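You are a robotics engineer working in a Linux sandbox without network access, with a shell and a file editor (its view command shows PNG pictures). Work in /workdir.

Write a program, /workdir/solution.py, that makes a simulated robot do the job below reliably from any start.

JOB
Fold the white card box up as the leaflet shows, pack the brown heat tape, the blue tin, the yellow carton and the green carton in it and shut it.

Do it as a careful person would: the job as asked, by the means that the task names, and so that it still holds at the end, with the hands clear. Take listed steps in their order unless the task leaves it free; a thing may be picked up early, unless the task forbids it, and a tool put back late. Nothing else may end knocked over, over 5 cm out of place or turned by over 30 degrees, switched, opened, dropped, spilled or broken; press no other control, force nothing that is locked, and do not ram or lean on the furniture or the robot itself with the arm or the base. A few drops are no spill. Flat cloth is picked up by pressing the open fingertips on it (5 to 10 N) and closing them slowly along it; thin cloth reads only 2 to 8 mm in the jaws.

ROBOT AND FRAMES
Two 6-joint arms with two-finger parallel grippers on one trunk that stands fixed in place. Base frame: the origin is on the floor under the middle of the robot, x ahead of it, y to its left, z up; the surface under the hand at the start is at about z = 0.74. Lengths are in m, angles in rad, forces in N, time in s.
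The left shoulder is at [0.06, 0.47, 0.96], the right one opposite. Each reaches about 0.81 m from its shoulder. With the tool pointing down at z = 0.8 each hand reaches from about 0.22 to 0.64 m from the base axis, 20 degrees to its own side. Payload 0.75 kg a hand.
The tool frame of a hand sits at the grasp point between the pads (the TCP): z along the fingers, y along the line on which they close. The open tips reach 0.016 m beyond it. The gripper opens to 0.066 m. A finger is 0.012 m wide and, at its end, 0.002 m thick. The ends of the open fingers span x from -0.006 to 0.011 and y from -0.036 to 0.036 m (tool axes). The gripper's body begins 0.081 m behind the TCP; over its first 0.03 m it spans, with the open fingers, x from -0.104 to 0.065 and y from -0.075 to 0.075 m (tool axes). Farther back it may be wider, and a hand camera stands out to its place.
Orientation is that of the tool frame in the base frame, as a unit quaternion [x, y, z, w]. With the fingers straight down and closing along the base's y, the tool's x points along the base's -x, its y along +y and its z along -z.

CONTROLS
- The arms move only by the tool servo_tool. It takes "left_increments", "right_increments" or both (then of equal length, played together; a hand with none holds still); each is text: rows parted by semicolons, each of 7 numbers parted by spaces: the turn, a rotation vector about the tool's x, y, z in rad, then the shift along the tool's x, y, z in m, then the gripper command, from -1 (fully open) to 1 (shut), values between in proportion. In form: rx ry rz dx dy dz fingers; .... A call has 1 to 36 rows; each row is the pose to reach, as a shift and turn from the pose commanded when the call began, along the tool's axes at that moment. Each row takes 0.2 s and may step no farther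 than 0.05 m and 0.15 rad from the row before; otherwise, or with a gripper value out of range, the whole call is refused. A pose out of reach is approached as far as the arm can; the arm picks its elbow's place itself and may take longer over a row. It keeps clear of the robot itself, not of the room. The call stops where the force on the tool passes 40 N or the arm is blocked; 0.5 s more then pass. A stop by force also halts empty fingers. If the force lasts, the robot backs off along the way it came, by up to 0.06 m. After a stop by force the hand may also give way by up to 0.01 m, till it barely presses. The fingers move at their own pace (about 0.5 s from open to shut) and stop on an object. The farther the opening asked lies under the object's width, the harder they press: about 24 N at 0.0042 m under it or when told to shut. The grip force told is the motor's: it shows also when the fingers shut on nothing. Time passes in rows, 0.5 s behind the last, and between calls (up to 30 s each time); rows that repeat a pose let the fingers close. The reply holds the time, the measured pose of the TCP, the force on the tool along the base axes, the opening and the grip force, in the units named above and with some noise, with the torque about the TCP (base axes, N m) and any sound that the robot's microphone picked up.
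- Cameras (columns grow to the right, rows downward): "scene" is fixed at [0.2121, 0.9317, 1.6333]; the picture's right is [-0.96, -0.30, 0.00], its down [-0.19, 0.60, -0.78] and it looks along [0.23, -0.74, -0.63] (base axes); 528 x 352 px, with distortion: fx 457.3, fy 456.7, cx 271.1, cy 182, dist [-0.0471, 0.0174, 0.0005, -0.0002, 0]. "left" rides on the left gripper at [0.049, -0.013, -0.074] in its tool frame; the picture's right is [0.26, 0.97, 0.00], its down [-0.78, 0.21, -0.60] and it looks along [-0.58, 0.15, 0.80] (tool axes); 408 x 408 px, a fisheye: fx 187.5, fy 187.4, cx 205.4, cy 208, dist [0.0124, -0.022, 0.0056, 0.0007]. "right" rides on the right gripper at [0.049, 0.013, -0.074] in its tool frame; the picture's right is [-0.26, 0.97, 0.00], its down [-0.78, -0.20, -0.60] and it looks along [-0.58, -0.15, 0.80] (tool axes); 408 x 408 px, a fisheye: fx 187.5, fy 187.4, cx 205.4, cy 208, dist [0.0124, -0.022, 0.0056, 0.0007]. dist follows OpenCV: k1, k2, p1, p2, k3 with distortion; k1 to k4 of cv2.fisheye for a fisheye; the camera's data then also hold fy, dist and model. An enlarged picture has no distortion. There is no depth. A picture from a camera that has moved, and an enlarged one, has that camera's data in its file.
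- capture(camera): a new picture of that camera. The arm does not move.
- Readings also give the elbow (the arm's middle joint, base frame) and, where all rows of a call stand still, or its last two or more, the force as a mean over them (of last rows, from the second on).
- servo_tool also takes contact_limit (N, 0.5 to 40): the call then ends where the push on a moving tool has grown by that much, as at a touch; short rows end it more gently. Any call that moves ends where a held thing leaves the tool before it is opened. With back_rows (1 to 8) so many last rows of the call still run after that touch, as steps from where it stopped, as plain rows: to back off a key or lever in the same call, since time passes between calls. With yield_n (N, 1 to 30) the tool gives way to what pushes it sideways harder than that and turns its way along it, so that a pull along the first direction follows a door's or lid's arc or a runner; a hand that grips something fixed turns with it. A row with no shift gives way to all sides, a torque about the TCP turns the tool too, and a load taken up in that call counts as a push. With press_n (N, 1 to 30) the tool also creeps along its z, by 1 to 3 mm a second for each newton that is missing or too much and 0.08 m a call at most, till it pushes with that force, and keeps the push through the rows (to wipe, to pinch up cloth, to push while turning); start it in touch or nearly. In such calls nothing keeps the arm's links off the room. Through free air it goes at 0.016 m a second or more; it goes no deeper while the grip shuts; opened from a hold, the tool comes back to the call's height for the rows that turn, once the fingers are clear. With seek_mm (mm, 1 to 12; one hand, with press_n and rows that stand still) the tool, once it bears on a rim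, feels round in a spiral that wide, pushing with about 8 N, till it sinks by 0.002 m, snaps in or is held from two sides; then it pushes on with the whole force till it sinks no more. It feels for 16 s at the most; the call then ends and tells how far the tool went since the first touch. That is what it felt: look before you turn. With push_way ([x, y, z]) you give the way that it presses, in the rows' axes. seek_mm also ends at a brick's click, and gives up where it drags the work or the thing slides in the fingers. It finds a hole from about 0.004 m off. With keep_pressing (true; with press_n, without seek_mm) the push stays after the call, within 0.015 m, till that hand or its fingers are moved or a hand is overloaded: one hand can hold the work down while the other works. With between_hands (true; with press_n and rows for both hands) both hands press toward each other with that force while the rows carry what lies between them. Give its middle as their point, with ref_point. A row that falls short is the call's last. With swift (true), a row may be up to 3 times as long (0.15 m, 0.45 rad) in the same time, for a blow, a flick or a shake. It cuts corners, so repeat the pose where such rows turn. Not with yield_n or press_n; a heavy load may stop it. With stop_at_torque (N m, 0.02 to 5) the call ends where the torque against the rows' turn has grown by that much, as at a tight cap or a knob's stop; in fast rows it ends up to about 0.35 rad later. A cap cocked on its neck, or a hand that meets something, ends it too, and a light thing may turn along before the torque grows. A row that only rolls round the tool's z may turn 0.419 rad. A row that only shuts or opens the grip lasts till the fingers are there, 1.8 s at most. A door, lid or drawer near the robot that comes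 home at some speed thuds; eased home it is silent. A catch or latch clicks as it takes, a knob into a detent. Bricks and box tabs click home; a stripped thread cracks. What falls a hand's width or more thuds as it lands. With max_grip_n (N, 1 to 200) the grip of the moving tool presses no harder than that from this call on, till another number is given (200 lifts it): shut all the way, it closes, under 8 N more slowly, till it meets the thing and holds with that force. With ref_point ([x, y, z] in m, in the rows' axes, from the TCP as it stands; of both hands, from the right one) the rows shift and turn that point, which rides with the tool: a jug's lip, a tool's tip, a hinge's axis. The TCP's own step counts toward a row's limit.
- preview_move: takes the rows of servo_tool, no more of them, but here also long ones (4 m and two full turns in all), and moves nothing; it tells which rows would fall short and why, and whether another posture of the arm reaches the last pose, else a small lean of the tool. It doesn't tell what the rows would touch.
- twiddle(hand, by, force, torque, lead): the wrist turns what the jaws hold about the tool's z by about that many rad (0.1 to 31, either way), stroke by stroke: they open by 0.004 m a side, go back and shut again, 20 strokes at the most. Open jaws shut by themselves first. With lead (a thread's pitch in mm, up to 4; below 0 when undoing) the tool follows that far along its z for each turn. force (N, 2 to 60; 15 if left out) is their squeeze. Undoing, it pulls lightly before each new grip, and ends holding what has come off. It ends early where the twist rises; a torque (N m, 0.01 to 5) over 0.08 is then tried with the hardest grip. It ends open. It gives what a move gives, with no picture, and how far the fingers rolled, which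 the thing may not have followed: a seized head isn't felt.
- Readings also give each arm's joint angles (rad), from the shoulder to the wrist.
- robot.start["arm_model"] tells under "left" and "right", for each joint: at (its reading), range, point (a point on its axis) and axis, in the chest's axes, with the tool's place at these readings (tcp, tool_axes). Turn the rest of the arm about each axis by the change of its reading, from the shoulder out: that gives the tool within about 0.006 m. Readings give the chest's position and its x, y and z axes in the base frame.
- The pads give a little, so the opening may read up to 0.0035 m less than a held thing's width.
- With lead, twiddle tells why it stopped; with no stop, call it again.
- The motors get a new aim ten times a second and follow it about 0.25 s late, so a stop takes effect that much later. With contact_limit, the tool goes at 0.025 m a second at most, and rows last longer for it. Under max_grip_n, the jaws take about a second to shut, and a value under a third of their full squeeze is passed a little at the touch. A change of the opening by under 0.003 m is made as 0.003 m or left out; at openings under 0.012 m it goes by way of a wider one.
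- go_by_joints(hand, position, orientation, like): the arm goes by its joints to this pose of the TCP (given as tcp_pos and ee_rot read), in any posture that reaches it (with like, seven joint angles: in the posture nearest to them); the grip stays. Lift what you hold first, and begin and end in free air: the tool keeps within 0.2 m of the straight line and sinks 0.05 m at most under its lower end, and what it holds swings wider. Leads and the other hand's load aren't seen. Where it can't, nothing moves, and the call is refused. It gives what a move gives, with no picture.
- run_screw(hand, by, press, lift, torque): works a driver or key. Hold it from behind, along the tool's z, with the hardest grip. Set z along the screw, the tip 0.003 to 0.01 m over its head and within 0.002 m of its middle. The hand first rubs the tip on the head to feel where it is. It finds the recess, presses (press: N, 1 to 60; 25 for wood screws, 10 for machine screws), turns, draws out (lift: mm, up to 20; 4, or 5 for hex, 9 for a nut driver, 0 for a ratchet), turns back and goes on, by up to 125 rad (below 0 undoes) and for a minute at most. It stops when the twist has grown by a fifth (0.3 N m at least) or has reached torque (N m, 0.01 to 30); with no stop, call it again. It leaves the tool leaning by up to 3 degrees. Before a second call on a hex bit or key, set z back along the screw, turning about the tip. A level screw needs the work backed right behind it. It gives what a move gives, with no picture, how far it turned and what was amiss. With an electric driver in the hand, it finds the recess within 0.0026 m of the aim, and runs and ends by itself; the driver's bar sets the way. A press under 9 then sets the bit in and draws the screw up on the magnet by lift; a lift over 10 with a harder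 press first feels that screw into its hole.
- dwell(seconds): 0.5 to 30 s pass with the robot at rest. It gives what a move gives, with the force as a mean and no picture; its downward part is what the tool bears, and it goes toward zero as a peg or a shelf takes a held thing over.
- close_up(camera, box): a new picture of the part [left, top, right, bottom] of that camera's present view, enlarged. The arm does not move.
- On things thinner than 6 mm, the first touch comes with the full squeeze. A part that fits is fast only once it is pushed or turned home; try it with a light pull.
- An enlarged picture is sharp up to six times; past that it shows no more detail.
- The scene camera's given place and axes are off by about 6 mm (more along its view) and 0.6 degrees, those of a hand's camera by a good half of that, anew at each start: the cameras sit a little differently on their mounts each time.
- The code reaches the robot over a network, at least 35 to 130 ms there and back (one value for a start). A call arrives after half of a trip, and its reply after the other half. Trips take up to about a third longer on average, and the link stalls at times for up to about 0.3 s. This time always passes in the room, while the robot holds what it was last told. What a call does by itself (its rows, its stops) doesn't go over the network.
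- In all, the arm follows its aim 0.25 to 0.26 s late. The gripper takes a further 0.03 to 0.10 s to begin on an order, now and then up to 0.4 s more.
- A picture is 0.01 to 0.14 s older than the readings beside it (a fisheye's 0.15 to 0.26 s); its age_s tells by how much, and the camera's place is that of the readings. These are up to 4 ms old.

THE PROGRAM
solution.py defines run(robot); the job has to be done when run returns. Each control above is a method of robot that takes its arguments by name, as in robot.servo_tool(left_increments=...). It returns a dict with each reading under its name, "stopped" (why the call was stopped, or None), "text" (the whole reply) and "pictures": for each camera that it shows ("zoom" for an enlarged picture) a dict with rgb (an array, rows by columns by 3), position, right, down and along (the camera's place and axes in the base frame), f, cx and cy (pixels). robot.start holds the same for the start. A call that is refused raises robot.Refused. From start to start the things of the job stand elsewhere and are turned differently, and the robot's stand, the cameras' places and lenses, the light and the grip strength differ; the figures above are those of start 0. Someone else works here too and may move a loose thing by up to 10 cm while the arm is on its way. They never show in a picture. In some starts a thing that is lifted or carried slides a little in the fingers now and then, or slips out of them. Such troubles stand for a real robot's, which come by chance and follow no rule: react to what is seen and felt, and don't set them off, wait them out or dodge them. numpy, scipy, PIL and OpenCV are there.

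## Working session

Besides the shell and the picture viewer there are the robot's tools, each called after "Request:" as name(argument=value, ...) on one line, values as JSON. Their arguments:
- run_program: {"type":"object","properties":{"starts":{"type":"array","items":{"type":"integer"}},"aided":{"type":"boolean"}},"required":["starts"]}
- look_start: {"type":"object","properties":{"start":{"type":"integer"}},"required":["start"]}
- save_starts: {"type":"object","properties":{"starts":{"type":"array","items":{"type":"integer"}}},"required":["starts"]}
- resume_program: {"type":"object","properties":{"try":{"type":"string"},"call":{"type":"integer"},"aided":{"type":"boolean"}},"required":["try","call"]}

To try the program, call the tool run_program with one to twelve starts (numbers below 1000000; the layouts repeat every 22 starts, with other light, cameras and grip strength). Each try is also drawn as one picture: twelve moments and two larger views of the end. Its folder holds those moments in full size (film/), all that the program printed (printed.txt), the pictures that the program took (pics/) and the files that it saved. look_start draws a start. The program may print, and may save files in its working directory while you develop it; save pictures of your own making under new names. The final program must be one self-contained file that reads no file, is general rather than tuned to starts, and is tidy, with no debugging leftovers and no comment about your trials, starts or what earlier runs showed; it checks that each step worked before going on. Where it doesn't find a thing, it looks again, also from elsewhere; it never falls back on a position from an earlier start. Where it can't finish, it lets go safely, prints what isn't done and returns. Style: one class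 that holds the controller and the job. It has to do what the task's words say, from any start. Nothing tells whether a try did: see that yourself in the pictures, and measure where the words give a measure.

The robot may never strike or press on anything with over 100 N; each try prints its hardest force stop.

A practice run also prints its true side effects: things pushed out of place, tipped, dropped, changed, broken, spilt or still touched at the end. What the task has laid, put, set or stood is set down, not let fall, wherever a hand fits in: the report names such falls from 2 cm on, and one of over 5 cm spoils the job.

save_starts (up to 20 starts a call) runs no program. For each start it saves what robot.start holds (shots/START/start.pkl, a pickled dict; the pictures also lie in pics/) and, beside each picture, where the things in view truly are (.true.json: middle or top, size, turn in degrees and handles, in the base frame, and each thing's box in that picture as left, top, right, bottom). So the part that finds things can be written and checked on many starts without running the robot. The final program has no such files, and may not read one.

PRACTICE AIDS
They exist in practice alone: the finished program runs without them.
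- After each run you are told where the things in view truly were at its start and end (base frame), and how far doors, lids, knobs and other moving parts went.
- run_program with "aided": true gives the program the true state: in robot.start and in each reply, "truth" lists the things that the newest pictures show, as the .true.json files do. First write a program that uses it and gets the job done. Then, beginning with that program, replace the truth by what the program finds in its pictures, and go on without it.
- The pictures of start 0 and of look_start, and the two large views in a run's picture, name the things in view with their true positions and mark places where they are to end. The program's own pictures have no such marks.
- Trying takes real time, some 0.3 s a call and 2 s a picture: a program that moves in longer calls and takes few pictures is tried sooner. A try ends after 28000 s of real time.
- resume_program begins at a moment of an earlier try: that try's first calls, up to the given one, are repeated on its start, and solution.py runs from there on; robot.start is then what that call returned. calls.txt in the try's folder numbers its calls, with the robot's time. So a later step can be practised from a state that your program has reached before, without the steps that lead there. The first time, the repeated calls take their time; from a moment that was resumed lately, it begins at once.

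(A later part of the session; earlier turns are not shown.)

```bash
cd /workdir && sed -n 420,820p src/c_job.py
```

```text
        self.move(speed=0.05, hold=1, braced=True, left=[self.astride(a, 28, 0.048, 0, 4) for a in np.linspace(upright, over, 6)])
        self.peek('left', 'down')
        self.move(speed=0.04, hold=2, left=[pinch((89, 84, 38), 22, 2), pinch((90, 90, 48), 8, 3), pinch((90, 92, 60), -5, 5)])
        self.note('low', 'left'); self.peek('left', 'low')
        grip = pinch((90, 92, 60), -5, 0)
        outer = apply(grip[0], TIP + self.crease('front', towards=-X).outer * grip[1] / 2 * Y)
        for pry in range(4):
            width = self.opening['left']
            if pry:
                self.move(speed=0.03, hold=2, left=[leaned(3, width, 0), leaned(-6, width + MM, 0)])
                self.move(speed=0.03, hold=2, left=leaned(-6, width, 6 * MM))
            self.move(speed=0.02, hold=4, left=[leaned(lean, w, 6 * MM) for lean, w in zip((-2, 1, 3, 4), np.linspace(width, 9 * MM, 5)[1:])])
            self.note('pried', 'left'); self.peek('left', 'pried')
            if self.opening['left'] < 10 * MM:
                break
        self.move(speed=0.02, hold=4, left=leaned(-5, 9 * MM, 6 * MM))
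        self.note('back', 'left'); self.peek('left', 'back')
        held = leaned(0, 9 * MM, 0)[0]
        self.move(speed=0.03, hold=2, left=[(held, 12 * MM), (shift(10 * MM * Z) @ held, 14 * MM), (shift(22 * MM * Z) @ held, JAW_MAX)])
        self.move(speed=0.08, hold=2, left=shift(65 * MM * Z) @ held)
        for name, angle, spread in zip(FRONT, (70, 65, 75), (14, 12, 20)):
            self.expect(name, angle, spread)
        for side in '+-':
            self.expect('front ear' + side, 89, 3)
        self.look('left')

    def seat_front(self, attempt):
        """Press the rolled wall down till its tabs click home."""
        self.stand_by('right')
        on = self.at((0, 0.066, 0.0405), self.leaning('left', 0))
        self.reach('left', shift(8 * MM * Z) @ on, JAW_MAX)
        self.settle('left', within=1.5 * MM, tries=1)
        self.move(speed=0.015, hold=4, left=[on] + [(on, None, -force * Z) for force in np.linspace(0, 20 + 4 * attempt, 5)])
        self.note('seat', 'left'); self.peek('left', 'seat')
        self.let_go('left')
        self.seated = attempt > 1 or self.heard.count('click') >= 2
        for name in FRONT:
            self.expect(name, 90, 2)

    def fold_front(self):
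        self.heard, self.seated = '', False
        self.until('raising the front wall', lambda: self.fold('front') > 25, self.raise_front, FRONT)
        self.until('rolling the front wall over', lambda: self.fold('front') > 82 and self.front_shape().sum() > 255, self.roll_front, FRONT)
        self.until('locking the front wall', lambda: self.seated, self.seat_front)
        for hand in HANDS:
            self.stand_by(hand)

    # ------------------------------------------------------------ the back wall and the lid

    def raise_back(self, attempt):
        """Swing the lid and the back wall up by the near wing."""
        top, rest = 76, 45

        def pinch(back, opening=0.0, up=0.0):
            R = self.box()[:3, :3] @ self.leaning('right', np.interp(back, (0, top), (10, -18)))
            tip = apply(self.frames_with(back=back)['wing-'], (-0.0963, -0.16, 0)) + R[:, 2] * 6 * MM + up * Z
            return pose(R, tip - R @ TIP), opening

        start = self.fold('back')
        self.reach('right', *pinch(start, 0.03, 0.04))
        self.hold_down('left', 0.03, 0.02, lean=26, opening=0.04, force=14)
        self.move(speed=0.05, right=pinch(start, 0.03))
        self.move(speed=0.01, grip=8, hold=4, right=pinch(start, 0, MM))
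        self.move(speed=0.05, grip=8, hold=25, right=[pinch(a) for a in np.linspace(start, top, 11)])
        self.note('lifted', 'right'); self.peek('right', 'lifted')
        self.move(speed=0.06, grip=8, right=[pinch(a) for a in np.linspace(top, rest, 5)])
        free = pinch(rest)[0]
        self.move(speed=0.06, hold=2, right=[(free, 0.025), shift(self.box()[:3, :3] @ (0, 0.025, 0.03)) @ free])
        self.expect('back', 33, 7)
        self.expect('lid', 0, 3)
        self.expect('wing-', 91, 4)
        self.look('right', MM)

    def bring_lid(self):
        """Push the back wall upright and the lid most of the way over, while the left hand keeps the box in place."""
        R = self.box()[:3, :3] @ self.leaning('right', 55)

        def under(back, lid):
            end = apply(self.frames_with(back=back, lid=lid)['lid'], (0, -0.244, -CARD / 2))
            return pose(R, end - R @ np.array([-8.2, 0, -4]) * MM), 0.04

        def behind(back, lid, along, force=0.0):
            frame = self.frames_with(back=back, lid=lid)['lid']
            return pose(R, apply(frame, (0, -0.1097 - along, -CARD / 2 - 4 * MM)) - R @ TIP), 0.04, force * frame[:3, 2]

        steady = self.leaning('left', 42)
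        self.reach('left', self.at((0, 0.068, 0.075), steady), 0.05, hold=2)
        self.expect('back', self.fold('back'), 4)
        self.look('left')
        on = self.at((0, 0.068, 0.043), steady)
        self.move(speed=0.03, hold=1, left=[on, (on, 0.05, self.box()[:3, :3] @ (0, -2, -12))])
        back = self.fold('back')
        first = under(back - 6, 0)
        self.reach('right', shift(self.box()[:3, :3] @ (0, -0.02, 0.005)) @ first[0], 0.04)
        self.move(speed=0.06, hold=2, right=[first, under(back, 0), under(back + 6, 4), under(back + 13, 9),
                                             behind(back + 20, 14, 0.113), behind(back + 26, 14, 0.08), behind(66, 12, 0.05, 1)])
        self.move(speed=0.05, hold=2, right=[behind(*a, 0.048, 2) for a in ((78, 16), (88, 32), (90, 45), (90, 58), (90, 72))])
        self.expect('back', 88, 2)
        self.expect('lid', 66, 6)
        for side in '+-':
            self.expect('back ear' + side, 90, 2)
        self.move(speed=0.03, hold=1, left=[(shift(MM * Y) @ on, 0.05), self.at((0, 0.095, 0.065), steady)])

    def roof(self, lid, flap, wider=0.0, up=0.0):
        """The left hand astride the lid's end: one fingertip on the lid, the other on the flap."""
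        frames = self.frames_with(back=89, lid=lid, flap=flap)
        on_lid, on_flap = apply(frames['lid'], (0, -0.2266, -CARD / 2)), apply(frames['flap'], (0, -0.2616, -CARD / 2))
        x = -self.box()[:3, 0]
        z = np.cross(x, unit(on_flap - on_lid))
        R = axes(-np.sign(z[2]) * z, x)
        return pose(R, (on_lid + on_flap) / 2 - up * R[:, 2] - R @ TIP), np.linalg.norm(on_flap - on_lid) + wider

    def tuck_flap(self):
        """With the right hand behind the back wall, the left bends the flap in past the front wall and presses the lid home."""
        forward_ = self.box()[:3, 1]

        def backstop(off, height, force=0.0):
            return self.at((0, -0.0765 - off, height), self.leaning('right', 48)), 0.05, force * forward_

        def bend(lid, flap, force, down=0.0):
            return *self.roof(lid, flap), -force * forward_ - down * Z

        flap = self.fold('flap')
        self.reach('left', *self.roof(self.fold('lid'), flap, 0.02, 0.04), hold=2)
        self.look('left')
        lid = self.fold('lid') + 4
        self.move(speed=0.03, hold=2, left=[self.roof(lid - 4, flap, 0.014, 0.025), self.roof(lid, flap, 0.014)])
        away = shift(8 * MM * (Z - forward_)) @ self.planned('right')
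        self.move(speed=0.05, hold=1, right=[away, backstop(0.012, 0.052), backstop(0.012, 0.03), backstop(0, 0.03)])
        self.peek('left', 'behind')
        self.move(speed=0.012, hold=3, left=[bend(70, flap, 0), bend(72, 108, 1.8)], right=[backstop(0, 0.03), backstop(0, 0.03, 1.8)])
        self.peek('left', 'bent')
        self.move(speed=0.02, hold=3, left=[bend(79, 108, 1.8), bend(85, 108, 1.8, 2)])
        self.peek('left', 'low')
        level = axes(-Z, -X)
        self.move(speed=0.02, hold=3, left=[bend(85, 108, 0, 1), (self.at((0, 0.057, 0.05), turn(-X * 8 * DEG) @ level), 0.03, -2 * Z),
                                            self.at((0, 0.054, 0.046), level), (self.at((0, 0.054, 0.0395), level), 0.03, -10 * Z)])
        self.note('pressed', 'left'); self.peek('left', 'pressed')
        self.move(speed=0.05, right=(shift(0.02 * Z - 0.03 * forward_) @ self.planned('right'), 0.05))

    def shut_lid(self, attempt):
        self.bring_lid()
        self.tuck_flap()
        self.let_go('left')
        for name, spread in (('back', 4), ('lid', 6), ('flap', 2), ('wing+', 2), ('wing-', 2)):
            self.expect(name, 90, spread)
        self.overlook('left')
        self.look('left')

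    # ------------------------------------------------------------ the things to pack

    def find_items(self):
        """Look over the table, from one place after another, till all the things to pack have been seen."""
        best = {item.name: 0.0 for item in self.items}
        for hand, ahead in (('left', 22), ('right', 22), ('left', 0), ('right', 0), ('left', -15), ('right', 35)):
            self.overlook(hand, ahead)
            view = self.picture(hand)
            for item in self.items:
                place, fill = self.see_item(view, item, np.array([0.48, 0.05, TABLE_Z]), 0.36)
                self.tell(item, place, fill)
                if fill > best[item.name]:
                    item.pose, best[item.name] = self.resting(place), fill
            if min(best.values()) > 0.6:
                break
        missing = [name for name, fill in best.items() if fill < 0.4]
        if missing:
            raise Trouble(f'the {missing[0]} cannot be found')
        self.free_x = max(self.free_x, *(item.pose[0, 3] for item in self.items))

    def resting(self, place):
        """A thing's pose with its foot on the box's floor or on the table, whichever is under it."""
        inside = covers(0, apply(inv(self.box()), place[None, :3, 3]))[0]
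        return shift((TABLE_Z + inside * CARD - place[2, 3]) * Z) @ place

    def grasp(self, place, heading, lean, height=4 * MM):
        """Tool pose at a thing in this place, leaning towards the heading, where the hand's camera is."""
        R = turn(Z * heading) @ turn(Y * lean * DEG) @ axes(-Z, X)
        return pose(R, place[:3, 3] + (height + 5 * MM * np.sin(lean * DEG)) * Z - R @ TIP)

    def room(self, hand, tool, opening, item):
        """How much room a hand has in this pose among the box, the other things and the stands behind them."""
        if not in_reach(self.arm[hand], tool):
            return -np.inf
        fingers, body = apply(tool, finger_points(opening)), apply(tool, HAND_BODY)
        frames, others = self.frames(), [other for other in self.items if other is not item]
        return min(distance_to_box(frames, fingers[fingers[:, 2] > TABLE_Z + 0.012]), distance_to_box(frames, body) - 6 * MM,
                   body[:, 2].min() - TABLE_Z - 0.02, self.free_x + 0.04 - (body[:, 0] - 0.55 * (body[:, 2] - TABLE_Z)).max(),
                   *(distance_to_item(other, fingers) for other in others))

    def best_hold(self, item, start, goal, carried):
        """The hand, and its heading and lean at the start and at the goal, that leave most room; None if there is none."""
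        def costs(hand, place, heading, opening):
            rooms = {lean: self.room(hand, self.grasp(place, heading, lean, height), opening, item) for lean in leans}
            return {lean: abs(lean - 12) / 2 + 6 * max(6 - room / MM, 0) for lean, room in rooms.items() if room > 0}

        options = []
        leans, height = (range(0, 31, 6), 4 * MM) if carried else (range(0, 46, 9), ITEM_HEIGHT)
        openings = item.width + np.array([14, 6]) * MM if carried else (item.span, item.span)
        for hand in HANDS:
            home = np.arctan2(*(self.arm[hand].point[1] - start[:3, 3])[1::-1])
            headings = home + np.arange(-3, 4) * 20 * DEG
            if carried and not item.round:
                headings = rotvec(start)[2] + np.array([0, np.pi])
            for heading in (h for h in headings if abs(wrap(h - home)) < 110 * DEG):
                turned = rotvec(goal)[2] + SIDE[hand] * np.pi / 2 if carried else heading
                starts = costs(hand, start, heading, openings[0])
                ends = costs(hand, goal, turned, openings[1]) if starts else {}
                options += [SimpleNamespace(cost=starts[a] + ends[b] + abs(a - b) + 8 * abs(wrap(heading - turned)), hand=hand,
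                                            heading=heading, turned=turned, lean=a, end=b, height=height, opening=openings[0])
                            for a in starts for b in ends if not carried or abs(a - b) < 7]
        return min(options, key=lambda option: option.cost, default=None)

    def see_again(self, hand, item, near):
        """Where a thing lies that should be near this pose. Glare can hide it, so the camera may try another side."""
        here, seen = self.planned(hand), []
        for roll in (0, 35, -35):
            if roll:
                self.travel(hand, [(self.lifted(hand, here @ pose(turn(Z * roll * DEG)), 15 * MM), JAW_MAX)], hold=3)
            seen.append(self.see_item(self.picture(hand), item, near[:3, 3], 0.04))
            self.tell(item, *seen[-1])
            if not 0.1 < seen[-1][1] < 0.5:
                break
        place, fill = max(seen, key=lambda found: found[1])
        if fill < 0.35:
            raise Setback('it is not where it was')
        return place

    def approach(self, item, hold):
        """Bring a hand down to a thing, after a close look has shown that it still lies there."""
        hand = hold.hand
        self.note_plan(item, hold)
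        self.stand_by(OTHER[hand])
        self.reach(hand, self.lifted(hand, self.grasp(item.pose, hold.heading, hold.lean), 45 * MM), JAW_MAX, hold=3)
        place = self.see_again(hand, item, item.pose)
        turned = 0 if item.round else wrap(2 * rotvec(place @ inv(item.pose))[2]) / 2
        if np.linalg.norm(gap(place, item.pose)[:3]) > 12 * MM or abs(turned) > 12 * DEG:
            raise Setback('it has been moved')
        item.pose, hold.heading = place, hold.heading + turned
        self.move(speed=0.06, hold=1, **{hand: (self.grasp(place, hold.heading, hold.lean, 23 * MM), hold.opening)})
        self.settle(hand, within=1.5 * MM)
        self.move(speed=0.04, hold=1, **{hand: self.grasp(place, hold.heading, hold.lean, hold.height)})
        self.settle(hand, within=2 * MM, tries=1)
        self.note('at', hand)

    def leave(self, hand, item, place):
        """Lift a hand off a thing, and see where that has come to lie."""
        start = self.planned(hand)
        self.move(speed=0.08, hold=3, **{hand: [start, self.lifted(hand, start, 45 * MM), (self.lifted(hand, start, 60 * MM), JAW_MAX)]})
        item.pose = self.see_again(hand, item, place)

    def free_track(self, item, step):
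        """Whether a thing can slide so far without meeting the box, the other things or what lies around."""
        x, y, _ = item.pose[:3, 3] + step
        if x > self.free_x or not min(-0.16, item.pose[1, 3]) <= y <= max(0.25, item.pose[1, 3]):
            return False
        track = np.concatenate([item_rim(item, shift(t * step) @ item.pose) for t in np.linspace(0.3, 1, 6)])
        return (all(distance_to_item(other, track) > 3 * MM for other in self.items if other is not item)
                and distance_to_box(self.frames(), track + CARD / 2 * Z) > 2 * MM)

    def shove(self, item, suits):
        """Slide a thing under the fingertips to the nearest free place that suits."""
        ways = [turn(Z * angle) @ X for angle in np.arange(0, 360, 15) * DEG]
        for step in (far * way for far in np.arange(0.015, 0.17, 0.01) for way in ways):
            goal = shift(step) @ item.pose
            hold = self.free_track(item, step) and suits(goal) and self.best_hold(item, item.pose, goal, carried=False)
            if hold:
                break
        else:
            raise Trouble(f'there is no free place for the {item.name}')
        self.approach(item, hold)
        start, end = self.planned(hold.hand), self.grasp(goal, hold.heading, hold.end, hold.height)
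        push = 2 * unit(step) - 5 * Z
        self.move(speed=0.05, hold=2, **{hold.hand: [(start, None, -5 * Z), (blend(start, end, 0.1), None, push), (end, None, push)]})
        self.note('shoved', hold.hand)
        self.leave(hold.hand, item, goal)

    def check_hold(self, hand, item):
        if not -6 * MM < self.opening[hand] - item.width < 5 * MM:
            raise Setback('it is not in the fingers')

    def carry(self, item, goal, hold):
        """Take a thing, carry it just over the height of the box's walls, and set it down at the goal."""
        hand, in_box = hold.hand, inv(self.box()) @ goal
        self.approach(item, hold)
        self.play({hand: [(self.plan[hand], 0, np.zeros(3))]}, hold=6, max_grip_n=ITEM_GRIP)
        self.note('gripped', hand, item.width)
        self.check_hold(hand, item)
        self.carrying = True
        start, over = (shift((TABLE_Z + CARRY - place[2, 3]) * Z) @ place for place in (item.pose, goal))
        path = [self.grasp(start, hold.heading, hold.lean), self.grasp(over, hold.turned, hold.end)]
        u, v, _ = apply(inv(self.box()), item.pose[:3, 3])
        if u > 0.1 and v < -0.06:
            beside = shift(self.box()[:3, :3] @ (0.125 - u, -0.05 - v, 0)) @ start
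            path.insert(1, self.lifted(hand, self.grasp(beside, rotvec(goal)[2] + SIDE[hand] * 115 * DEG, max(hold.lean, hold.end)), 0))
        in_hand = apply(inv(self.tool(hand)), item.pose[:3, 3])
        in_hand[1] = 0
        higher = shift(self.miss(hand)[2] * Z)
        self.move(speed=0.1, hold=3, grip=ITEM_GRIP, **{hand: [higher @ stop for stop in path]})
        self.check_hold(hand, item)
        view = self.look(hand)
        held, fill = self.see_item(view, item, apply(self.tool(hand), in_hand), 0.015)
        self.tell(item, held, fill)
        slid = apply(inv(self.tool(hand)), held[:3, 3])[0] - in_hand[0]
        if fill > 0.4 and abs(slid) > 4 * MM:
            in_hand[0] += slid
        goal = self.box() @ in_box
        down = self.grasp(goal, hold.turned, hold.end)
        down = shift(goal[:3, 3] - apply(down, in_hand)) @ down
        self.move(speed=0.05, hold=1, grip=ITEM_GRIP, **{hand: [shift(40 * MM * Z) @ down, shift(22 * MM * Z) @ down]})
        self.settle(hand, within=1.2 * MM, max_grip_n=ITEM_GRIP)
        self.move(speed=0.03, hold=2, grip=ITEM_GRIP, **{hand: [down, (down, 0, -2 * Z)]})
        self.note('down', hand)
        self.carrying = False
        self.move(speed=0.03, hold=3, **{hand: (down, item.width + 6 * MM)})
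        self.leave(hand, item, goal)

    def bring(self, what, item, done, move):
        """Move a thing till it is where it is wanted, finding everything anew if it gets lost on the way."""
        def step(attempt):
            try:
                move(item)
            except Setback as setback:
                print(f'{what}: {setback}')
                self.withdraw()
                self.find_box()
                self.find_items()

        self.until(what, lambda: done(item), step, tries=8)

    def clear_way(self, places):
        """Set aside the things that lie where the blank or the fingers will be at these working places."""
        poses = [blend(a, b, t) for a, b in zip([self.box()] + places, places) for t in np.linspace(0.2, 1, 5)]
        swept = np.concatenate([apply(box, RIMS.at) for box in poses] + [apply(box, FINGER_SPOTS) for box in places])
        for item in self.items:
            self.bring(f'setting the {item.name} aside', item, lambda item: distance_to_item(item, swept) > 3 * MM,
                       lambda item: self.shove(item, lambda place: distance_to_item(item, swept, place) > 10 * MM))

    def inside(self, item, place):
        u, v = np.abs(apply(inv(self.box()), item_corners(item, place))[:, :2] - (0, -5 * MM)).max(0)
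        return u < 70 * MM and v < 63 * MM

    def slot(self, item):
        """The free place in the box that is nearest to the one meant for a thing."""
        steps = sorted(((u, v) for u in np.arange(-0.07, 0.071, 0.005) for v in np.arange(-0.07, 0.071, 0.005)), key=np.linalg.norm)
        for step in steps:
            goal = self.box() @ shift((*(item.slot + step), CARD / 2))
            place = goal @ pose(turn(Z * np.pi / 2))
            if self.inside(item, place) and all(distance_to_item(other, item_rim(item, place)) > 2 * MM for other in self.items if other is not item):
                return goal
        raise Trouble(f'there is no room in the box for the {item.name}')

    def packed(self, item):
        """In its place in the box, or in the box where the fingers cannot get at it."""
        return self.inside(item, item.pose) and (np.linalg.norm(gap(item.pose, self.slot(item))[:2]) < 12 * MM
                                                 or not self.best_hold(item, item.pose, self.slot(item), carried=True))

    def pack_item(self, item):
        def handy(place):
            nearby = [shift(5 * MM * way) @ place for way in (X, -X, Y, -Y)]
            return all(self.best_hold(item, start, goal, carried=True) for start in nearby)

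        goal = self.slot(item)
        hold = self.best_hold(item, item.pose, goal, carried=True)
        if hold:
            self.carry(item, goal, hold)
        else:
            self.shove(item, handy)

    def pack(self):
        self.find_items()
        for item in self.items:
            self.bring(f'packing the {item.name}', item, self.packed, self.pack_item)
        for hand in HANDS:
            self.stand_by(hand)

    # ------------------------------------------------------------ the job

    def prepare_table(self):
        self.get_bearings()
        x = np.clip(self.box()[0, 3], 0.372, 0.397)
        self.places = [pose(turn(Z * yaw * DEG), (x, y, TABLE_Z + CARD / 2)) for y, yaw in ((0.063, -5), (0.105, 0), (0.06, -5))]
        self.find_items()
        self.clear_way(self.places)
        self.slide_box(self.places[0])

    def make_lid(self):
        self.slide_box(self.places[1])
        self.crease_lid()
        self.slide_box(self.places[2])
        self.until('raising the back wall', lambda: self.fold('back') > 22, self.raise_back, ['back', 'lid'])

    def shut(self):
        self.until('shutting the lid', lambda: self.fold('back') > 80 and self.fold('back') + self.fold('lid') > 174,
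                   self.shut_lid, ['back', 'lid'], tries=3)

    def steps(self):
        return [('making room', self.prepare_table), ('folding the sides', self.fold_sides), ('folding the ears', self.fold_ears),
                ('folding the front wall', self.fold_front), ('folding the back wall and the lid', self.make_lid),
                ('packing', self.pack), ('shutting the box', self.shut)]
```

```bash
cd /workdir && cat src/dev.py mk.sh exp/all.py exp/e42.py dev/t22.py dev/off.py
```

```text
# ================================================================ development only
import pickle, os, sys, traceback
np.set_printoptions(precision=1, suppress=True, linewidth=200, floatmode='fixed')
TRUE_NAMES = {'front wall': 'front', 'wall top': 'top', 'inner wall': 'inner', 'back wall': 'back', 'lid': 'lid', 'lid flap': 'flap',
              'left side': 'side+', 'right side': 'side-', 'left front ear': 'front ear+', 'right front ear': 'front ear-',
              'left back ear': 'back ear+', 'right back ear': 'back ear-', 'left lid wing': 'wing+', 'right lid wing': 'wing-'}
SNAPS, LOOKS, LOG = {}, [], []
HELP, PEEK = True, True


def log(*a):
    LOG.append(' '.join(map(str, a)))


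class Counter:
    def __init__(self, robot, n=0):
        self._r, self.n, self.last = robot, n, robot.start
        self.start, self.Refused = robot.start, robot.Refused

    def __getattr__(self, k):
        def f(**kw):
            self.n += 1
            self.last = getattr(self._r, k)(**kw)
            return self.last
        return f


class Dev(BoxPacker):
    verbose, stage = False, 0

    def truth(self):
        out = {}
        for t in self.robot.last.get('truth') or []:
            n = t['name'].replace('white card box ', '')
            if n in TRUE_NAMES: out[TRUE_NAMES[n]] = t['now']
            elif t['name'] == 'white card box': out['box'] = t
            else: out[t['name']] = t
        return out

    def picture(self, hand):
        self.view = BoxPacker.picture(self, hand)
        return self.view

    def look(self, hand, slid=3 * MM):
        before = pickle.dumps(self.state()); failed = None; who = sys._getframe(1).f_code.co_name
        try: BoxPacker.look(self, hand, slid)
        except Setback as e: failed = e
        t, view, b = self.truth(), self.view, self.x[SLOT['box']]
        share = view.hit @ view.rims.weight / (view.rims.weight.sum() + 3)
        LOOKS.append(dict(n=self.robot.n, who=who, hand=hand, slid=slid, state=before, truth=t))
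        s = '#%d %s %s %.0f %.0f %.1f fit %.2f/%.0f' % (self.robot.n, who, hand[0], b[0] * 1000, b[1] * 1000, b[5] / DEG, share, view.rims.weight.sum())
        if 'box' in t:
            c = t['box']['centre']; yaw = wrap((t['box']['yaw'] - 180) * DEG)
            s += ' (T%+.0f %+.0f %+.0f%s)' % ((c[0] - b[0]) * 1000, (c[1] - b[1]) * 1000, (yaw - b[5]) / DEG, ' tilt %s' % t['box']['tilt'] if t['box']['tilt'] else '')
        bad = False
        for n in PANELS.names[1:]:
            a = t.get(n, self.fold(n)); said = self.__dict__.setdefault('said', {})
            off = n in t and abs(self.fold(n) - a) > 2.5
            if abs(a - said.get(n, 0)) > 1.4 or off:
                s += ' | %s %s%.0f' % (n, '%.0f/T' % self.fold(n) if off else '' if n in t else '~', a); said[n] = a
            if HELP and n in t and abs(self.fold(n) - a) > 4: self.expect(n, a, 1.5); bad = True
        log(s + (' FAILED' if failed else '')); self.snap()
        if failed or bad: self.overlay(view, who)
        if failed and HELP and 'box' in t and np.linalg.norm(b[:2] - c[:2]) < .015 and slid < .03:
            for n in PANELS.names[1:]:
                if n in t: self.expect(n, t[n], 1)
            self.fit_box(view); failed = None
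        if failed: raise failed
        return view

    def overlay(self, view, tag):
        im = cv2.resize(view.rgb[:, :, ::-1], None, fx=2, fy=2, interpolation=cv2.INTER_CUBIC)
        if hasattr(view, 'hit'):
            for p, hit in zip(view.rims.pixels, view.hit):
                cv2.circle(im, tuple(int(round((c + .5) * 2 - .5)) for c in p), 1, (0, 200, 0) if hit else (0, 0, 255), -1)
        cv2.imwrite('o%03d_%s.jpg' % (self.robot.n, tag), im)

    def peek(self, hand, tag):
        if not PEEK: return
        n0 = len(self.heard); self.listen(self.robot.capture(camera=hand)); tag += self.heard[n0:]; t = self.truth(); said = self.__dict__.setdefault('said', {}); s = ''
        for n in PANELS.names[1:]:
            if n in t and abs(t[n] - said.get(n, 0)) > 1.4: s += ' | %s %.0f' % (n, t[n]); said[n] = t[n]
        if 'box' in t:
            d = (t['box']['centre'][:2] - self.box()[:2, 3]) * 1000
            s += ' (T%+.0f %+.0f%s)' % (*d, ' tilt %s' % t['box']['tilt'] if t['box']['tilt'] else '')
        log('  #%d %s%s' % (self.robot.n, tag, s)); self.snap()

    def tell(self, item, place, fill):
        t = self.truth().get(item.name); s = ''
        if t: s = ' (T%+.0f %+.0f %+.0f%s tilt %s)' % (*(t['centre'] - place[:3, 3] - .008 * Z) * 1000, '' if item.round else ' %+.0f' % (wrap(2 * (t['yaw'] * DEG - rotvec(place)[2])) / 2 / DEG), t['tilt'])
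        log('  #%d %s %s %.0f %.0f fill %.2f%s box %s' % (self.robot.n, sys._getframe(1 + (sys._getframe(1).f_code.co_name == 'see_again')).f_code.co_name, item.name.split()[0], *place[:2, 3] * 1000, fill, s, apply(inv(self.box()), place[:3, 3])[:2] * 1000))

    def note_plan(self, item, p):
        log('  plan', item.name, p.hand, 'heading %.0f>%.0f lean %d>%d cost %.0f' % (p.heading / DEG, p.turned / DEG, p.lean, p.end, p.cost))

    def after_call(self, aims):
        self.snap()
        if self.verbose:
            B = self.box()
            log('  #%d' % self.robot.n, *['%s tip %s miss %s w %.1f/%.0fN F %s' % (h[0], apply(inv(B) @ self.tool(h), TIP) * 1000, B[:3, :3].T @ self.miss(h) * 1000, self.opening[h] * 1000, self.reply[h + '_grip_force'], B[:3, :3].T @ self.reply[h + '_force']) for h in aims])
        for line in self.reply['text'].split('\n'):
            if any(w in line for w in ('sound', 'click', 'thud', 'heard', 'short')): log('  #%d' % self.robot.n, line[:200])
        if self.reply['stopped']: log('  #%d STOP' % self.robot.n, [f.name for f in traceback.extract_stack()][-5:-2], self.reply['stopped'][:100])

    def state(self):
        d = {k: v for k, v in self.__dict__.items() if k not in ('robot', 'view', 'reply', 'items')}
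        d['reply'] = {k: v for k, v in self.reply.items() if k not in ('pictures', 'truth', 'arm_model')}
        d['items'] = [i.pose for i in self.items]
        return d

    def snap(self):
        SNAPS[self.robot.n] = pickle.dumps((self.robot.n, self.state()))

    def save(self, tag):
        self.snap(); log('CHECKPOINT', tag, 'call', self.robot.n, 't', self.reply['time_s'])
        import zlib
        open('snaps.z', 'wb').write(zlib.compress(pickle.dumps((SNAPS, LOOKS)), 1)); open('log.txt', 'w').write('\n'.join(LOG) + '\n')

    @classmethod
    def load(cls, robot, n, d):
        self = cls.__new__(cls); self.__dict__.update(d); self.robot = Counter(robot, n); self.items = make_items()
        for i, p in zip(self.items, d['items']): i.pose = p
        return self

    def note(self, tag, hand, expect=None):
        B = self.box()[:3, :3].T
        log('   #%d %s %s w %.1f%s/%.0fN miss %s F %s' % (self.robot.n, tag, hand[0], self.opening[hand] * 1000, '' if expect is None else '(%.1f)' % (expect * 1000), self.reply[hand + '_grip_force'], B @ self.miss(hand) * 1000, np.round(B @ self.reply[hand + '_force']).astype(int)))

    def go(self, last=7):
        for k, (what, step) in enumerate(self.steps()):
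            if self.stage <= k < last:
                step(); self.stage = k + 1; self.save(what)
        if last == 7: self.withdraw()


def run(robot):
    j = Dev.load(robot, *pickle.loads(CK)) if 'CK' in globals() else Dev(Counter(robot))
    try:
        job(j)
    except Exception as e:
        log(traceback.format_exc()[-900:]); print('FAIL stage', j.stage, repr(e))
    j.save('end')
#!/bin/bash
# mk.sh exp.py [run_folder_prefix call]: builds a development solution.py
cd /workdir
cat src/[a-c]_*.py src/dev.py > solution.py
if [ -n "$2" ]; then python3 -c "
import sys,zlib,base64,pickle,glob
d=pickle.loads(zlib.decompress(open(glob.glob('runs/$2*/snaps.z')[0],'rb').read()))[0][int('$3')]
print('import zlib,base64\nCK=zlib.decompress(base64.b64decode(%r))'%base64.b64encode(zlib.compress(d)))" >> solution.py; fi
cat $1 >> solution.py
python3 -m py_compile solution.py


def job(j):
    j.go()


def job(j):
    j.free_x = .6
    j.go()
"""lever strokes: actual roll, tip heights, torque"""
exec(open('/workdir/dev/off.py').read())
for run in sys.argv[1:]:
    S,L,P=run_data(run); lines=open('runs/%s/log.txt'%run).read().split('\n'); cnt={}
    for k,line in enumerate(lines):
        m=re.match(r'\s+#(\d+) squeezed (\w)',line)
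        if not m: continue
        n=int(m[1]); hand='left' if m[2]=='l' else 'right'
        res=next((l for l in L if l['n']>n),None)
        out=[]
        for c in (n-1,n):
            j=restore(S[c]); B=inv(j.box()); T=B@j.tool(hand); Tp=B@j.planned(hand)
            tips=[apply(T,finger_corners(s,j.opening[hand])[:4]) for s in (1,-1)]
            mid=apply(T,TIP); name=('inner' if mid[1]>.1 else 'side'+'-+'[int(mid[0]>0)]) if hand=='left' else ('flap' if mid[1]<-.24 else 'wing'+'-+'[int(mid[0]>0)])
            way=PANELS.way[PANELS.index[name]]; o=int(np.argmax([t.mean(0)@way for t in tips])); s=(1,-1)[o]
            roll=lambda T: np.degrees(np.arcsin(s*T[2,1]))
            tq=B[:3,:3]@j.reply[hand+'_ft_torque']@np.cross(way,Z)
            out.append('roll %.1f/%.1f A %.1f B %.1f tq %+.2f w %.1f/%.0f'%(roll(T),roll(Tp),tips[1-o][:,2].min()*1000-1.4,tips[o][:,2].min()*1000+1.4,tq,j.opening[hand]*1000,j.reply[hand+'_grip_force']))
        cnt[name]=cnt.get(name,0)+1
        if cnt[name]<=2: print(run[4:].replace('start','s'),n,name,' | '.join(out),'-> %s'%res['truth'].get(name))
"""offline(start, box) -> a Dev whose moves are only checked for reach and clearance. usage: exec(open('dev/off.py').read())"""
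import glob, pickle
exec(''.join(open(f).read() for f in sorted(glob.glob('/workdir/src/[a-c]_*.py'))) + open('/workdir/src/dev.py').read())
from scipy.spatial import ConvexHull, cKDTree
def _box(x, y, z, step=5):
    g = np.array(np.meshgrid(*[np.linspace(a, b, int((b - a) / step) + 2) for a, b in (x, y, z)])).reshape(3, -1).T
    lo, hi = g.min(0), g.max(0)
    return g[((g == lo) | (g == hi)).any(1)] * MM
BODY = {'rail': _box((-22, 22), (-75, 75), (-110, -81)), 'dummy': _box((-106, -55), (-22, 22), (-135, -84)), 'cam': _box((30, 65), (-25, 25), (-100, -66)), 'palm': _box((-40, 40), (-40, 40), (-230, -110))}
def hand_points(opening):
    out = dict(BODY)
    for s in (1, -1):
        r = finger_corners(s, opening).reshape(4, 4, 3); pts = []
        for a, b in zip(r, r[1:]):
            for t in np.linspace(0, 1, 14):
                c = a + t * (b - a)
                for i, k in ((0, 1), (1, 3), (3, 2), (2, 0)): pts += [c[i] + w * (c[k] - c[i]) for w in (0, .25, .5, .75)]
        out['f%+d' % s] = np.array(pts)
    return out
class Off(Dev):
    quiet = False; talk = True; working = (); current = None
    def play(self, routes, hold=0, **options):
        import inspect
        worst = {}
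        def see(k, d, what):
            if k not in worst or d < worst[k][0]: worst[k] = (d, what)
        self.last_hand = list(routes)[0]; n = max(len(r) for r in routes.values()); self.rows += n + hold; self.robot.n += 1
        for k in range(n):
            was = {h: apply(self.tool(h), TIP) for h in routes}
            for h, rows in routes.items():
                self.plan[h], self.asked[h], self.push[h] = rows[min(k, len(rows) - 1)]
                self.q[h], self.opening[h] = self.plan[h], max(self.asked[h], 0)
                T, _, pts = forward(self.arm[h], self.q[h])
                self.elbow = min(self.elbow, self.q[h][2]); see('wristbend', abs(self.q[h][4]) / DEG * MM, h[0]); see('elbow', self.q[h][2] / DEG * MM, h[0])
            if self.quiet: continue
            P = {h: {n_: apply(self.tool(h), p) for n_, p in hand_points(self.opening[h]).items()} for h in HANDS}
            names = {h: np.concatenate([[n_] * len(p) for n_, p in P[h].items()]) for h in HANDS}
            A = {h: np.concatenate(list(P[h].values())) for h in HANDS}
            for h in HANDS:
                p = apply(inv(self.tool(h)), A[OTHER[h]])
                for n_, b in BODY.items():
                    e = np.maximum(b.min(0) - p, p - b.max(0)); d = np.where(e.max(1) < 0, e.max(1), np.linalg.norm(np.maximum(e, 0), axis=1))
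                    see('hands', d.min(), h[0] + n_ + '/' + names[OTHER[h]][d.argmin()])
            d, i = cKDTree(np.r_[P['left']['f+1'], P['left']['f-1']]).query(np.r_[P['right']['f+1'], P['right']['f-1']], distance_upper_bound=.04)
            if d.min() < 1: see('hands', d.min(), 'fingers')
            for h in routes:
                for n_ in BODY:
                    see('table', P[h][n_][:, 2].min() - TABLE_Z, h[0] + n_)
                    low = P[h][n_][P[h][n_][:, 2] < .842]
                    if len(low): see('stand', low[:, 0].min() - .172, h[0] + n_)
                    for i_, F in enumerate(self.frames()):
                        p = apply(inv(F), P[h][n_]); o = PANELS.outward[i_]
                        e = np.maximum((p[:, :2] @ o.T - (PANELS.outline[i_] * o).sum(1)).max(1), 0)
                        see('box', np.hypot(e, p[:, 2]).min(), h[0] + n_ + '/' + PANELS.names[i_])
                d = apply(self.tool(h), TIP) - was[h]; down = d[2] < -.8 * np.linalg.norm(d) and not self.push[h].any()
                for i_, F in enumerate(self.frames()):
                    if not down or abs(F[2, 2]) > .98 and F[2, 3] < TABLE_Z + .01 or (PANELS.names[i_] in self.working and not down): continue
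                    p = apply(inv(F), np.r_[P[h]['f+1'], P[h]['f-1']]); o = PANELS.outward[i_]
                    e = np.maximum((p[:, :2] @ o.T - (PANELS.outline[i_] * o).sum(1)).max(1), 0)
                    see('F:' + PANELS.names[i_], np.hypot(e, p[:, 2]).min() - CARD / 2, h[0])
                if self.items[0].pose is not None:
                    fing = np.r_[P[h]['f+1'], P[h]['f-1']]
                    for it in self.items:
                        if it is not self.current: see('I', distance_to_item(it, A[h]), h[0] + it.name[:2])
                    if self.current is not None:
                        see('FB', distance_to_box(self.frames(), fing[fing[:, 2] > TABLE_Z + .012]), h[0])
                    if self.carrying:
                        if self.inhand is None: self.inhand = inv(self.inhand_tool) @ self.current.pose
                        r = item_rim(self.current, self.tool(h) @ self.inhand)
                        if r[:, 2].min() > TABLE_Z + .012: see('CB', distance_to_box(self.frames(), np.r_[r, r + .008 * Z]), self.current.name[:2])
                    else: self.inhand, self.inhand_tool = None, self.tool(h)
        lim = {'hands': 30, 'table': 30, 'stand': 20, 'box': 15, 'wristbend': 15, 'elbow': 35}
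        bad = ['%s %.0f %s' % (k, d * 1000, w) for k, (d, w) in worst.items() if d * 1000 < lim.get(k, 6)]
        for k, (d, w) in worst.items():
            if k not in self.worst or d < self.worst[k][0]: self.worst[k] = (d, w, inspect.stack()[2].function)
        if bad and self.talk: print('  ', [f.function for f in inspect.stack()[1:4]][::-1], inspect.stack()[2].lineno, '; '.join(bad))
    def take(self, r):
        if r is not None: Dev.take(self, r)
    def note(self, *a, **k): pass
    def settle(self, *a, **k): pass
    def look(self, hand, slid=0):
        self.robot.n += 1; self.pics += 1
        d = np.diag(self.cov).copy(); d[SLOT['folds']] = 1e-6; self.cov = np.diag(d)
    def picture(self, hand): self.robot.n += 1; self.pics += 1
    def learn_white(self, view): pass
    def fit_fingers(self, *a): pass
    def tell(self, *a): pass
    def check_hold(self, *a): pass
    def note_plan(self, item, p):
        self.current = item
        self.plans.append('%s%s %s %.0f l%d>%d c%.0f' % ('SHOVE ' * (p.height > .01), item.name[:2], p.hand[0], p.heading / DEG, p.lean, p.end, p.cost))
    def see_item(self, view, item, centre, span):
        return (item.pose if span > .1 else shift(centre)), 1
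    def see_again(self, hand, item, near):
        self.robot.n += 1; self.pics += 1
        return near @ pose(turn(Z * np.pi / 2)) if sys._getframe(2).f_code.co_name == 'carry' and near is not item.pose else near
    def roll_front(self, k):
        Dev.roll_front(self, k); self.heard = 'click click'
        for n, a in zip(FRONT, LOCKED): self.expect(n, a, 1)
    def recover(self, c): raise Trouble('setback')
    def find_box(self): raise Trouble('setback')
    def peek(self, *a, **k): pass
    def save(self, tag):
        if self.talk: print('--', tag, 'calls', self.robot.n, 'rows', self.rows, 'pics', self.pics)
def offline(start=7, box=(.39, .06, -5)):
    j = Off(Counter(SimpleNamespace(start=pickle.load(open('/workdir/shots/%d/start.pkl' % start, 'rb')), Refused=Exception, dwell=lambda **k: None, close_up=lambda **k: {'pictures': {'zoom': pickle.load(open('/workdir/shots/0/start.pkl', 'rb'))['pictures']['left']}})))
    j.x[SLOT['box'][[0, 1, 5]]] = box[0], box[1], box[2] * DEG
    j.rows, j.elbow, j.worst, j.pics, j.plans = 0, 9, {}, 0, []
    for h, s in (('left', 1), ('right', -1)):
        j.q[h] = j.joints_for(h, pose(axes(-Z, s * Y), (0.3, s * 0.4, 0.98))); j.start_from_rest(h)
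    return j
def scan(fn, boxes, folds={}, quiet=False):
    for b in boxes:
        j = offline(7, b); j.talk = False; j.quiet = quiet
        for n, a in folds.items(): j.expect(n, a, 1)
        try: fn(j); end = 'ok'
        except Trouble as e:
            import traceback; end = 'FAIL ' + '>'.join(f.name for f in traceback.extract_tb(e.__traceback__)[1:])
        lim = {'hands': 30, 'table': 30, 'stand': 20, 'box': 15, 'wristbend': 25, 'elbow': 45}
        print(b, end, '; '.join('%s %.0f %s@%s' % (k, d * 1000, w, f) for k, (d, w, f) in j.worst.items() if d * 1000 < lim.get(k, 6)))

import json
def layout(s):
    T = {t['name']: t for c in ('scene', 'left', 'right') for t in json.load(open('/workdir/shots/%d/pics/000_%s.true.json' % (s, c)))['things']}
    t = T['white card box']; j = offline(s, (*t['centre'][:2], wrap((t['yaw'] - 180) * DEG) / DEG))
    for it in j.items: it.pose = pose(turn(Z * T[it.name]['yaw'] * DEG), (*T[it.name]['centre'][:2], TABLE_Z))
    return j

import zlib
def run_data(prefix):
    """snaps, looks, and {call number: picture dict} of a run"""
    d = glob.glob('/workdir/runs/%s*' % prefix)[0] if '_start' not in prefix else '/workdir/runs/' + prefix
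    S, L = pickle.loads(zlib.decompress(open(d + '/snaps.z', 'rb').read()))
    calls = [int(l.split()[0]) for l in open(d + '/calls.txt') if l.split()[-1] in ('capture', 'close_up')]
    files = sorted(f for f in glob.glob(d + '/pics/*.png') if '/000_' not in f)
    return S, L, dict(zip(calls[-len(files):], files))
def load_pic(f):
    p = json.load(open(f[:-3] + 'json')); p['rgb'] = cv2.imread(f)[:, :, ::-1].copy(); return p
def restore(blob, cls=None):
    st = pickle.loads(blob); st = st if isinstance(st, tuple) else (0, st)
    return (cls or Dev).load(SimpleNamespace(start={}, Refused=Exception), *st)
```

```bash
cd /workdir && ls runs | tail -20 && python3 dev/t22.py 067_start1 067_start2 067_start3 067_start4 067_start8 067_start13 067_start18
```

```text
060_start7
061_start7
062_start0
062_start1
062_start13
062_start18
062_start4
062_start8
063_start7
064_start7
065_start7
066_start7
067_start0
067_start1
067_start13
067_start18
067_start2
067_start3
067_start4
067_start8
s1 69 side- roll -3.2/-3.3 A -0.9 B -0.9 tq -0.26 w 46.2/0 | roll -3.2/-3.3 A -0.9 B -0.8 tq -0.38 w 45.1/13 -> 12.9
s1 93 side+ roll -2.9/-3.3 A -1.0 B -0.6 tq -0.40 w 46.6/0 | roll -2.8/-3.3 A -1.1 B -0.5 tq -0.36 w 42.2/10 -> 0.0
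s1 100 side+ roll -2.8/-3.3 A -1.0 B -0.5 tq -0.44 w 45.5/0 | roll -2.7/-3.3 A -1.0 B -0.3 tq -0.42 w 41.1/7 -> 8.0
s1 177 inner roll -2.6/-3.3 A -0.9 B -0.5 tq -0.66 w 50.7/0 | roll -2.7/-3.3 A -0.9 B -0.5 tq -0.45 w 47.4/12 -> 9.1
s1 240 wing- roll -3.5/-3.3 A -1.2 B -0.8 tq -0.40 w 38.1/0 | roll -3.3/-3.3 A -1.2 B -0.6 tq -0.28 w 37.0/15 -> 17.5
s1 264 wing+ roll -3.5/-3.3 A -0.8 B -0.4 tq -0.37 w 37.4/0 | roll -3.3/-3.3 A -0.9 B -0.1 tq -0.37 w 33.7/7 -> 0.2
s1 271 wing+ roll -3.4/-3.3 A -0.8 B -0.4 tq -0.33 w 38.1/0 | roll -3.4/-3.3 A -0.8 B -0.1 tq -0.33 w 34.0/8 -> 1.0
s1 309 flap roll -3.1/-3.3 A -1.2 B -0.6 tq -0.41 w 37.7/0 | roll -2.9/-3.3 A -1.3 B -0.4 tq -0.13 w 36.3/14 -> 7.8
s2 48 side- roll -3.2/-3.3 A -1.1 B -1.0 tq -0.47 w 45.9/0 | roll -3.2/-3.3 A -1.2 B -1.0 tq -0.52 w 44.5/16 -> 12.8
s2 81 side+ roll -3.0/-3.3 A -1.4 B -1.1 tq -0.27 w 45.9/0 | roll -3.0/-3.3 A -1.2 B -0.6 tq -0.28 w 40.0/6 -> 0.0
s2 88 side+ roll -3.1/-3.3 A -1.2 B -1.0 tq +0.01 w 46.2/1 | roll -3.0/-3.3 A -1.1 B -0.6 tq -0.04 w 40.3/6 -> 0.0
s3 82 side- roll -3.3/-3.3 A -0.8 B -0.8 tq -0.47 w 46.8/2 | roll -3.2/-3.3 A -0.9 B -0.5 tq -0.52 w 39.2/2 -> 12.9
s3 106 side+ roll -2.9/-3.3 A -1.1 B -0.7 tq -0.37 w 46.2/0 | roll -2.6/-3.3 A -1.1 B -0.3 tq -0.35 w 40.9/8 -> 7.8
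s3 113 side+ roll -2.6/-3.3 A -0.9 B -0.3 tq -0.39 w 45.4/0 | roll -2.5/-3.3 A -0.7 B 0.2 tq +0.10 w 39.8/7 -> 15.5
s3 192 inner roll -2.7/-3.3 A -1.0 B -0.7 tq -0.63 w 50.4/0 | roll -2.6/-3.3 A -1.0 B -0.5 tq -0.53 w 48.2/17 -> 11.3
s3 243 wing- roll -3.0/-3.3 A -1.3 B -0.5 tq -0.50 w 38.1/0 | roll -3.0/-3.3 A -1.1 B -0.2 tq -0.26 w 34.2/12 -> 16.8
s3 267 wing+ roll -3.4/-3.3 A -1.3 B -0.8 tq -0.40 w 38.1/0 | roll -3.2/-3.3 A -1.5 B -0.6 tq -0.34 w 33.0/8 -> 1.7
s3 274 wing+ roll -3.6/-3.3 A -1.4 B -1.1 tq -0.35 w 38.6/0 | roll -3.1/-3.3 A -1.3 B -0.5 tq -0.02 w 33.6/8 -> 9.0
s4 65 side- roll -3.3/-3.3 A -0.7 B -0.6 tq -0.40 w 45.4/0 | roll -3.0/-3.3 A -0.8 B -0.5 tq -0.68 w 44.5/17 -> 12.6
s4 89 side+ roll -2.9/-3.3 A -0.8 B -0.5 tq -0.23 w 47.4/1 | roll -2.9/-3.3 A -0.8 B -0.2 tq -0.05 w 41.0/9 -> 3.5
s4 96 side+ roll -3.0/-3.3 A -0.9 B -0.6 tq -0.13 w 46.4/1 | roll -2.8/-3.3 A -0.8 B 0.0 tq -0.12 w 39.4/5 -> 3.9
s4 222 inner roll -3.2/-3.3 A -0.8 B -1.0 tq -0.22 w 50.9/0 | roll -3.1/-3.3 A -0.9 B -0.9 tq -0.42 w 49.3/15 -> 8.8
s4 280 wing- roll -3.4/-3.3 A -1.0 B -0.6 tq -0.46 w 38.4/0 | roll -3.3/-3.3 A -1.0 B -0.4 tq -0.35 w 36.2/15 -> 0.3
s4 287 wing- roll -3.3/-3.3 A -1.0 B -0.5 tq -0.47 w 38.4/0 | roll -3.4/-3.3 A -1.0 B -0.5 tq -0.35 w 36.8/16 -> 0.3
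s8 48 side- roll -2.8/-3.3 A -0.3 B 0.1 tq -0.56 w 45.4/0 | roll -2.9/-3.3 A -0.3 B 0.2 tq -0.43 w 42.6/15 -> 13.3
s8 72 side+ roll -3.1/-3.3 A -0.3 B -0.1 tq -0.31 w 46.2/1 | roll -2.8/-3.3 A -0.5 B 0.2 tq -0.02 w 40.2/6 -> 4.1
s8 79 side+ roll -2.5/-3.3 A 1.2 B 1.9 tq +0.11 w 46.1/2 | roll -2.4/-3.3 A 1.0 B 2.1 tq +0.29 w 38.1/2 -> 3.5
s8 156 inner roll -3.1/-3.3 A -0.4 B -0.5 tq -0.23 w 50.6/0 | roll -2.9/-3.3 A -0.5 B -0.3 tq -0.52 w 49.3/15 -> 10.2
s8 206 wing- roll -2.9/-3.3 A -0.8 B -0.0 tq -0.47 w 37.9/0 | roll -3.0/-3.3 A -0.8 B -0.0 tq -0.43 w 36.5/15 -> 16.6
s8 230 wing+ roll -3.1/-3.3 A -0.6 B -0.0 tq -0.35 w 37.9/0 | roll -2.8/-3.3 A -0.5 B 0.6 tq -0.35 w 33.4/9 -> 0.2
s8 237 wing+ roll -3.0/-3.3 A -0.7 B 0.0 tq -0.33 w 37.4/0 | roll -3.0/-3.3 A -0.7 B 0.2 tq -0.01 w 33.0/9 -> 0.8
s13 50 side- roll -3.2/-3.3 A -1.0 B -0.9 tq -0.31 w 46.4/1 | roll -3.0/-3.3 A -1.0 B -0.5 tq -0.57 w 41.0/9 -> 13.8
s13 74 side+ roll -2.9/-3.3 A -1.3 B -1.0 tq +0.00 w 47.2/0 | roll -2.4/-3.3 A -1.1 B -0.0 tq -0.24 w 40.6/8 -> None
s13 86 side+ roll -0.4/-3.3 A -0.9 B 1.5 tq +0.44 w 44.9/0 | roll -0.1/-3.3 A -1.1 B 1.6 tq +0.19 w 40.2/5 -> 0.1
s18 66 side- roll -3.5/-3.3 A -1.0 B -1.1 tq +0.04 w 45.9/0 | roll -3.4/-3.3 A -1.1 B -1.1 tq -0.16 w 43.9/15 -> 6.5
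s18 73 side- roll -3.3/-3.3 A -1.2 B -1.2 tq -0.46 w 44.9/0 | roll -3.4/-3.3 A -1.3 B -1.2 tq -0.16 w 43.6/15 -> 17.1
s18 97 side+ roll -2.9/-3.3 A -1.3 B -0.9 tq -0.41 w 45.9/0 | roll -2.6/-3.3 A -1.2 B -0.3 tq -0.30 w 39.6/6 -> 0.1
s18 104 side+ roll -3.2/-3.3 A -1.1 B -0.9 tq +0.04 w 45.9/0 | roll -2.9/-3.3 A -1.3 B -0.6 tq -0.31 w 39.6/6 -> 0.1
```

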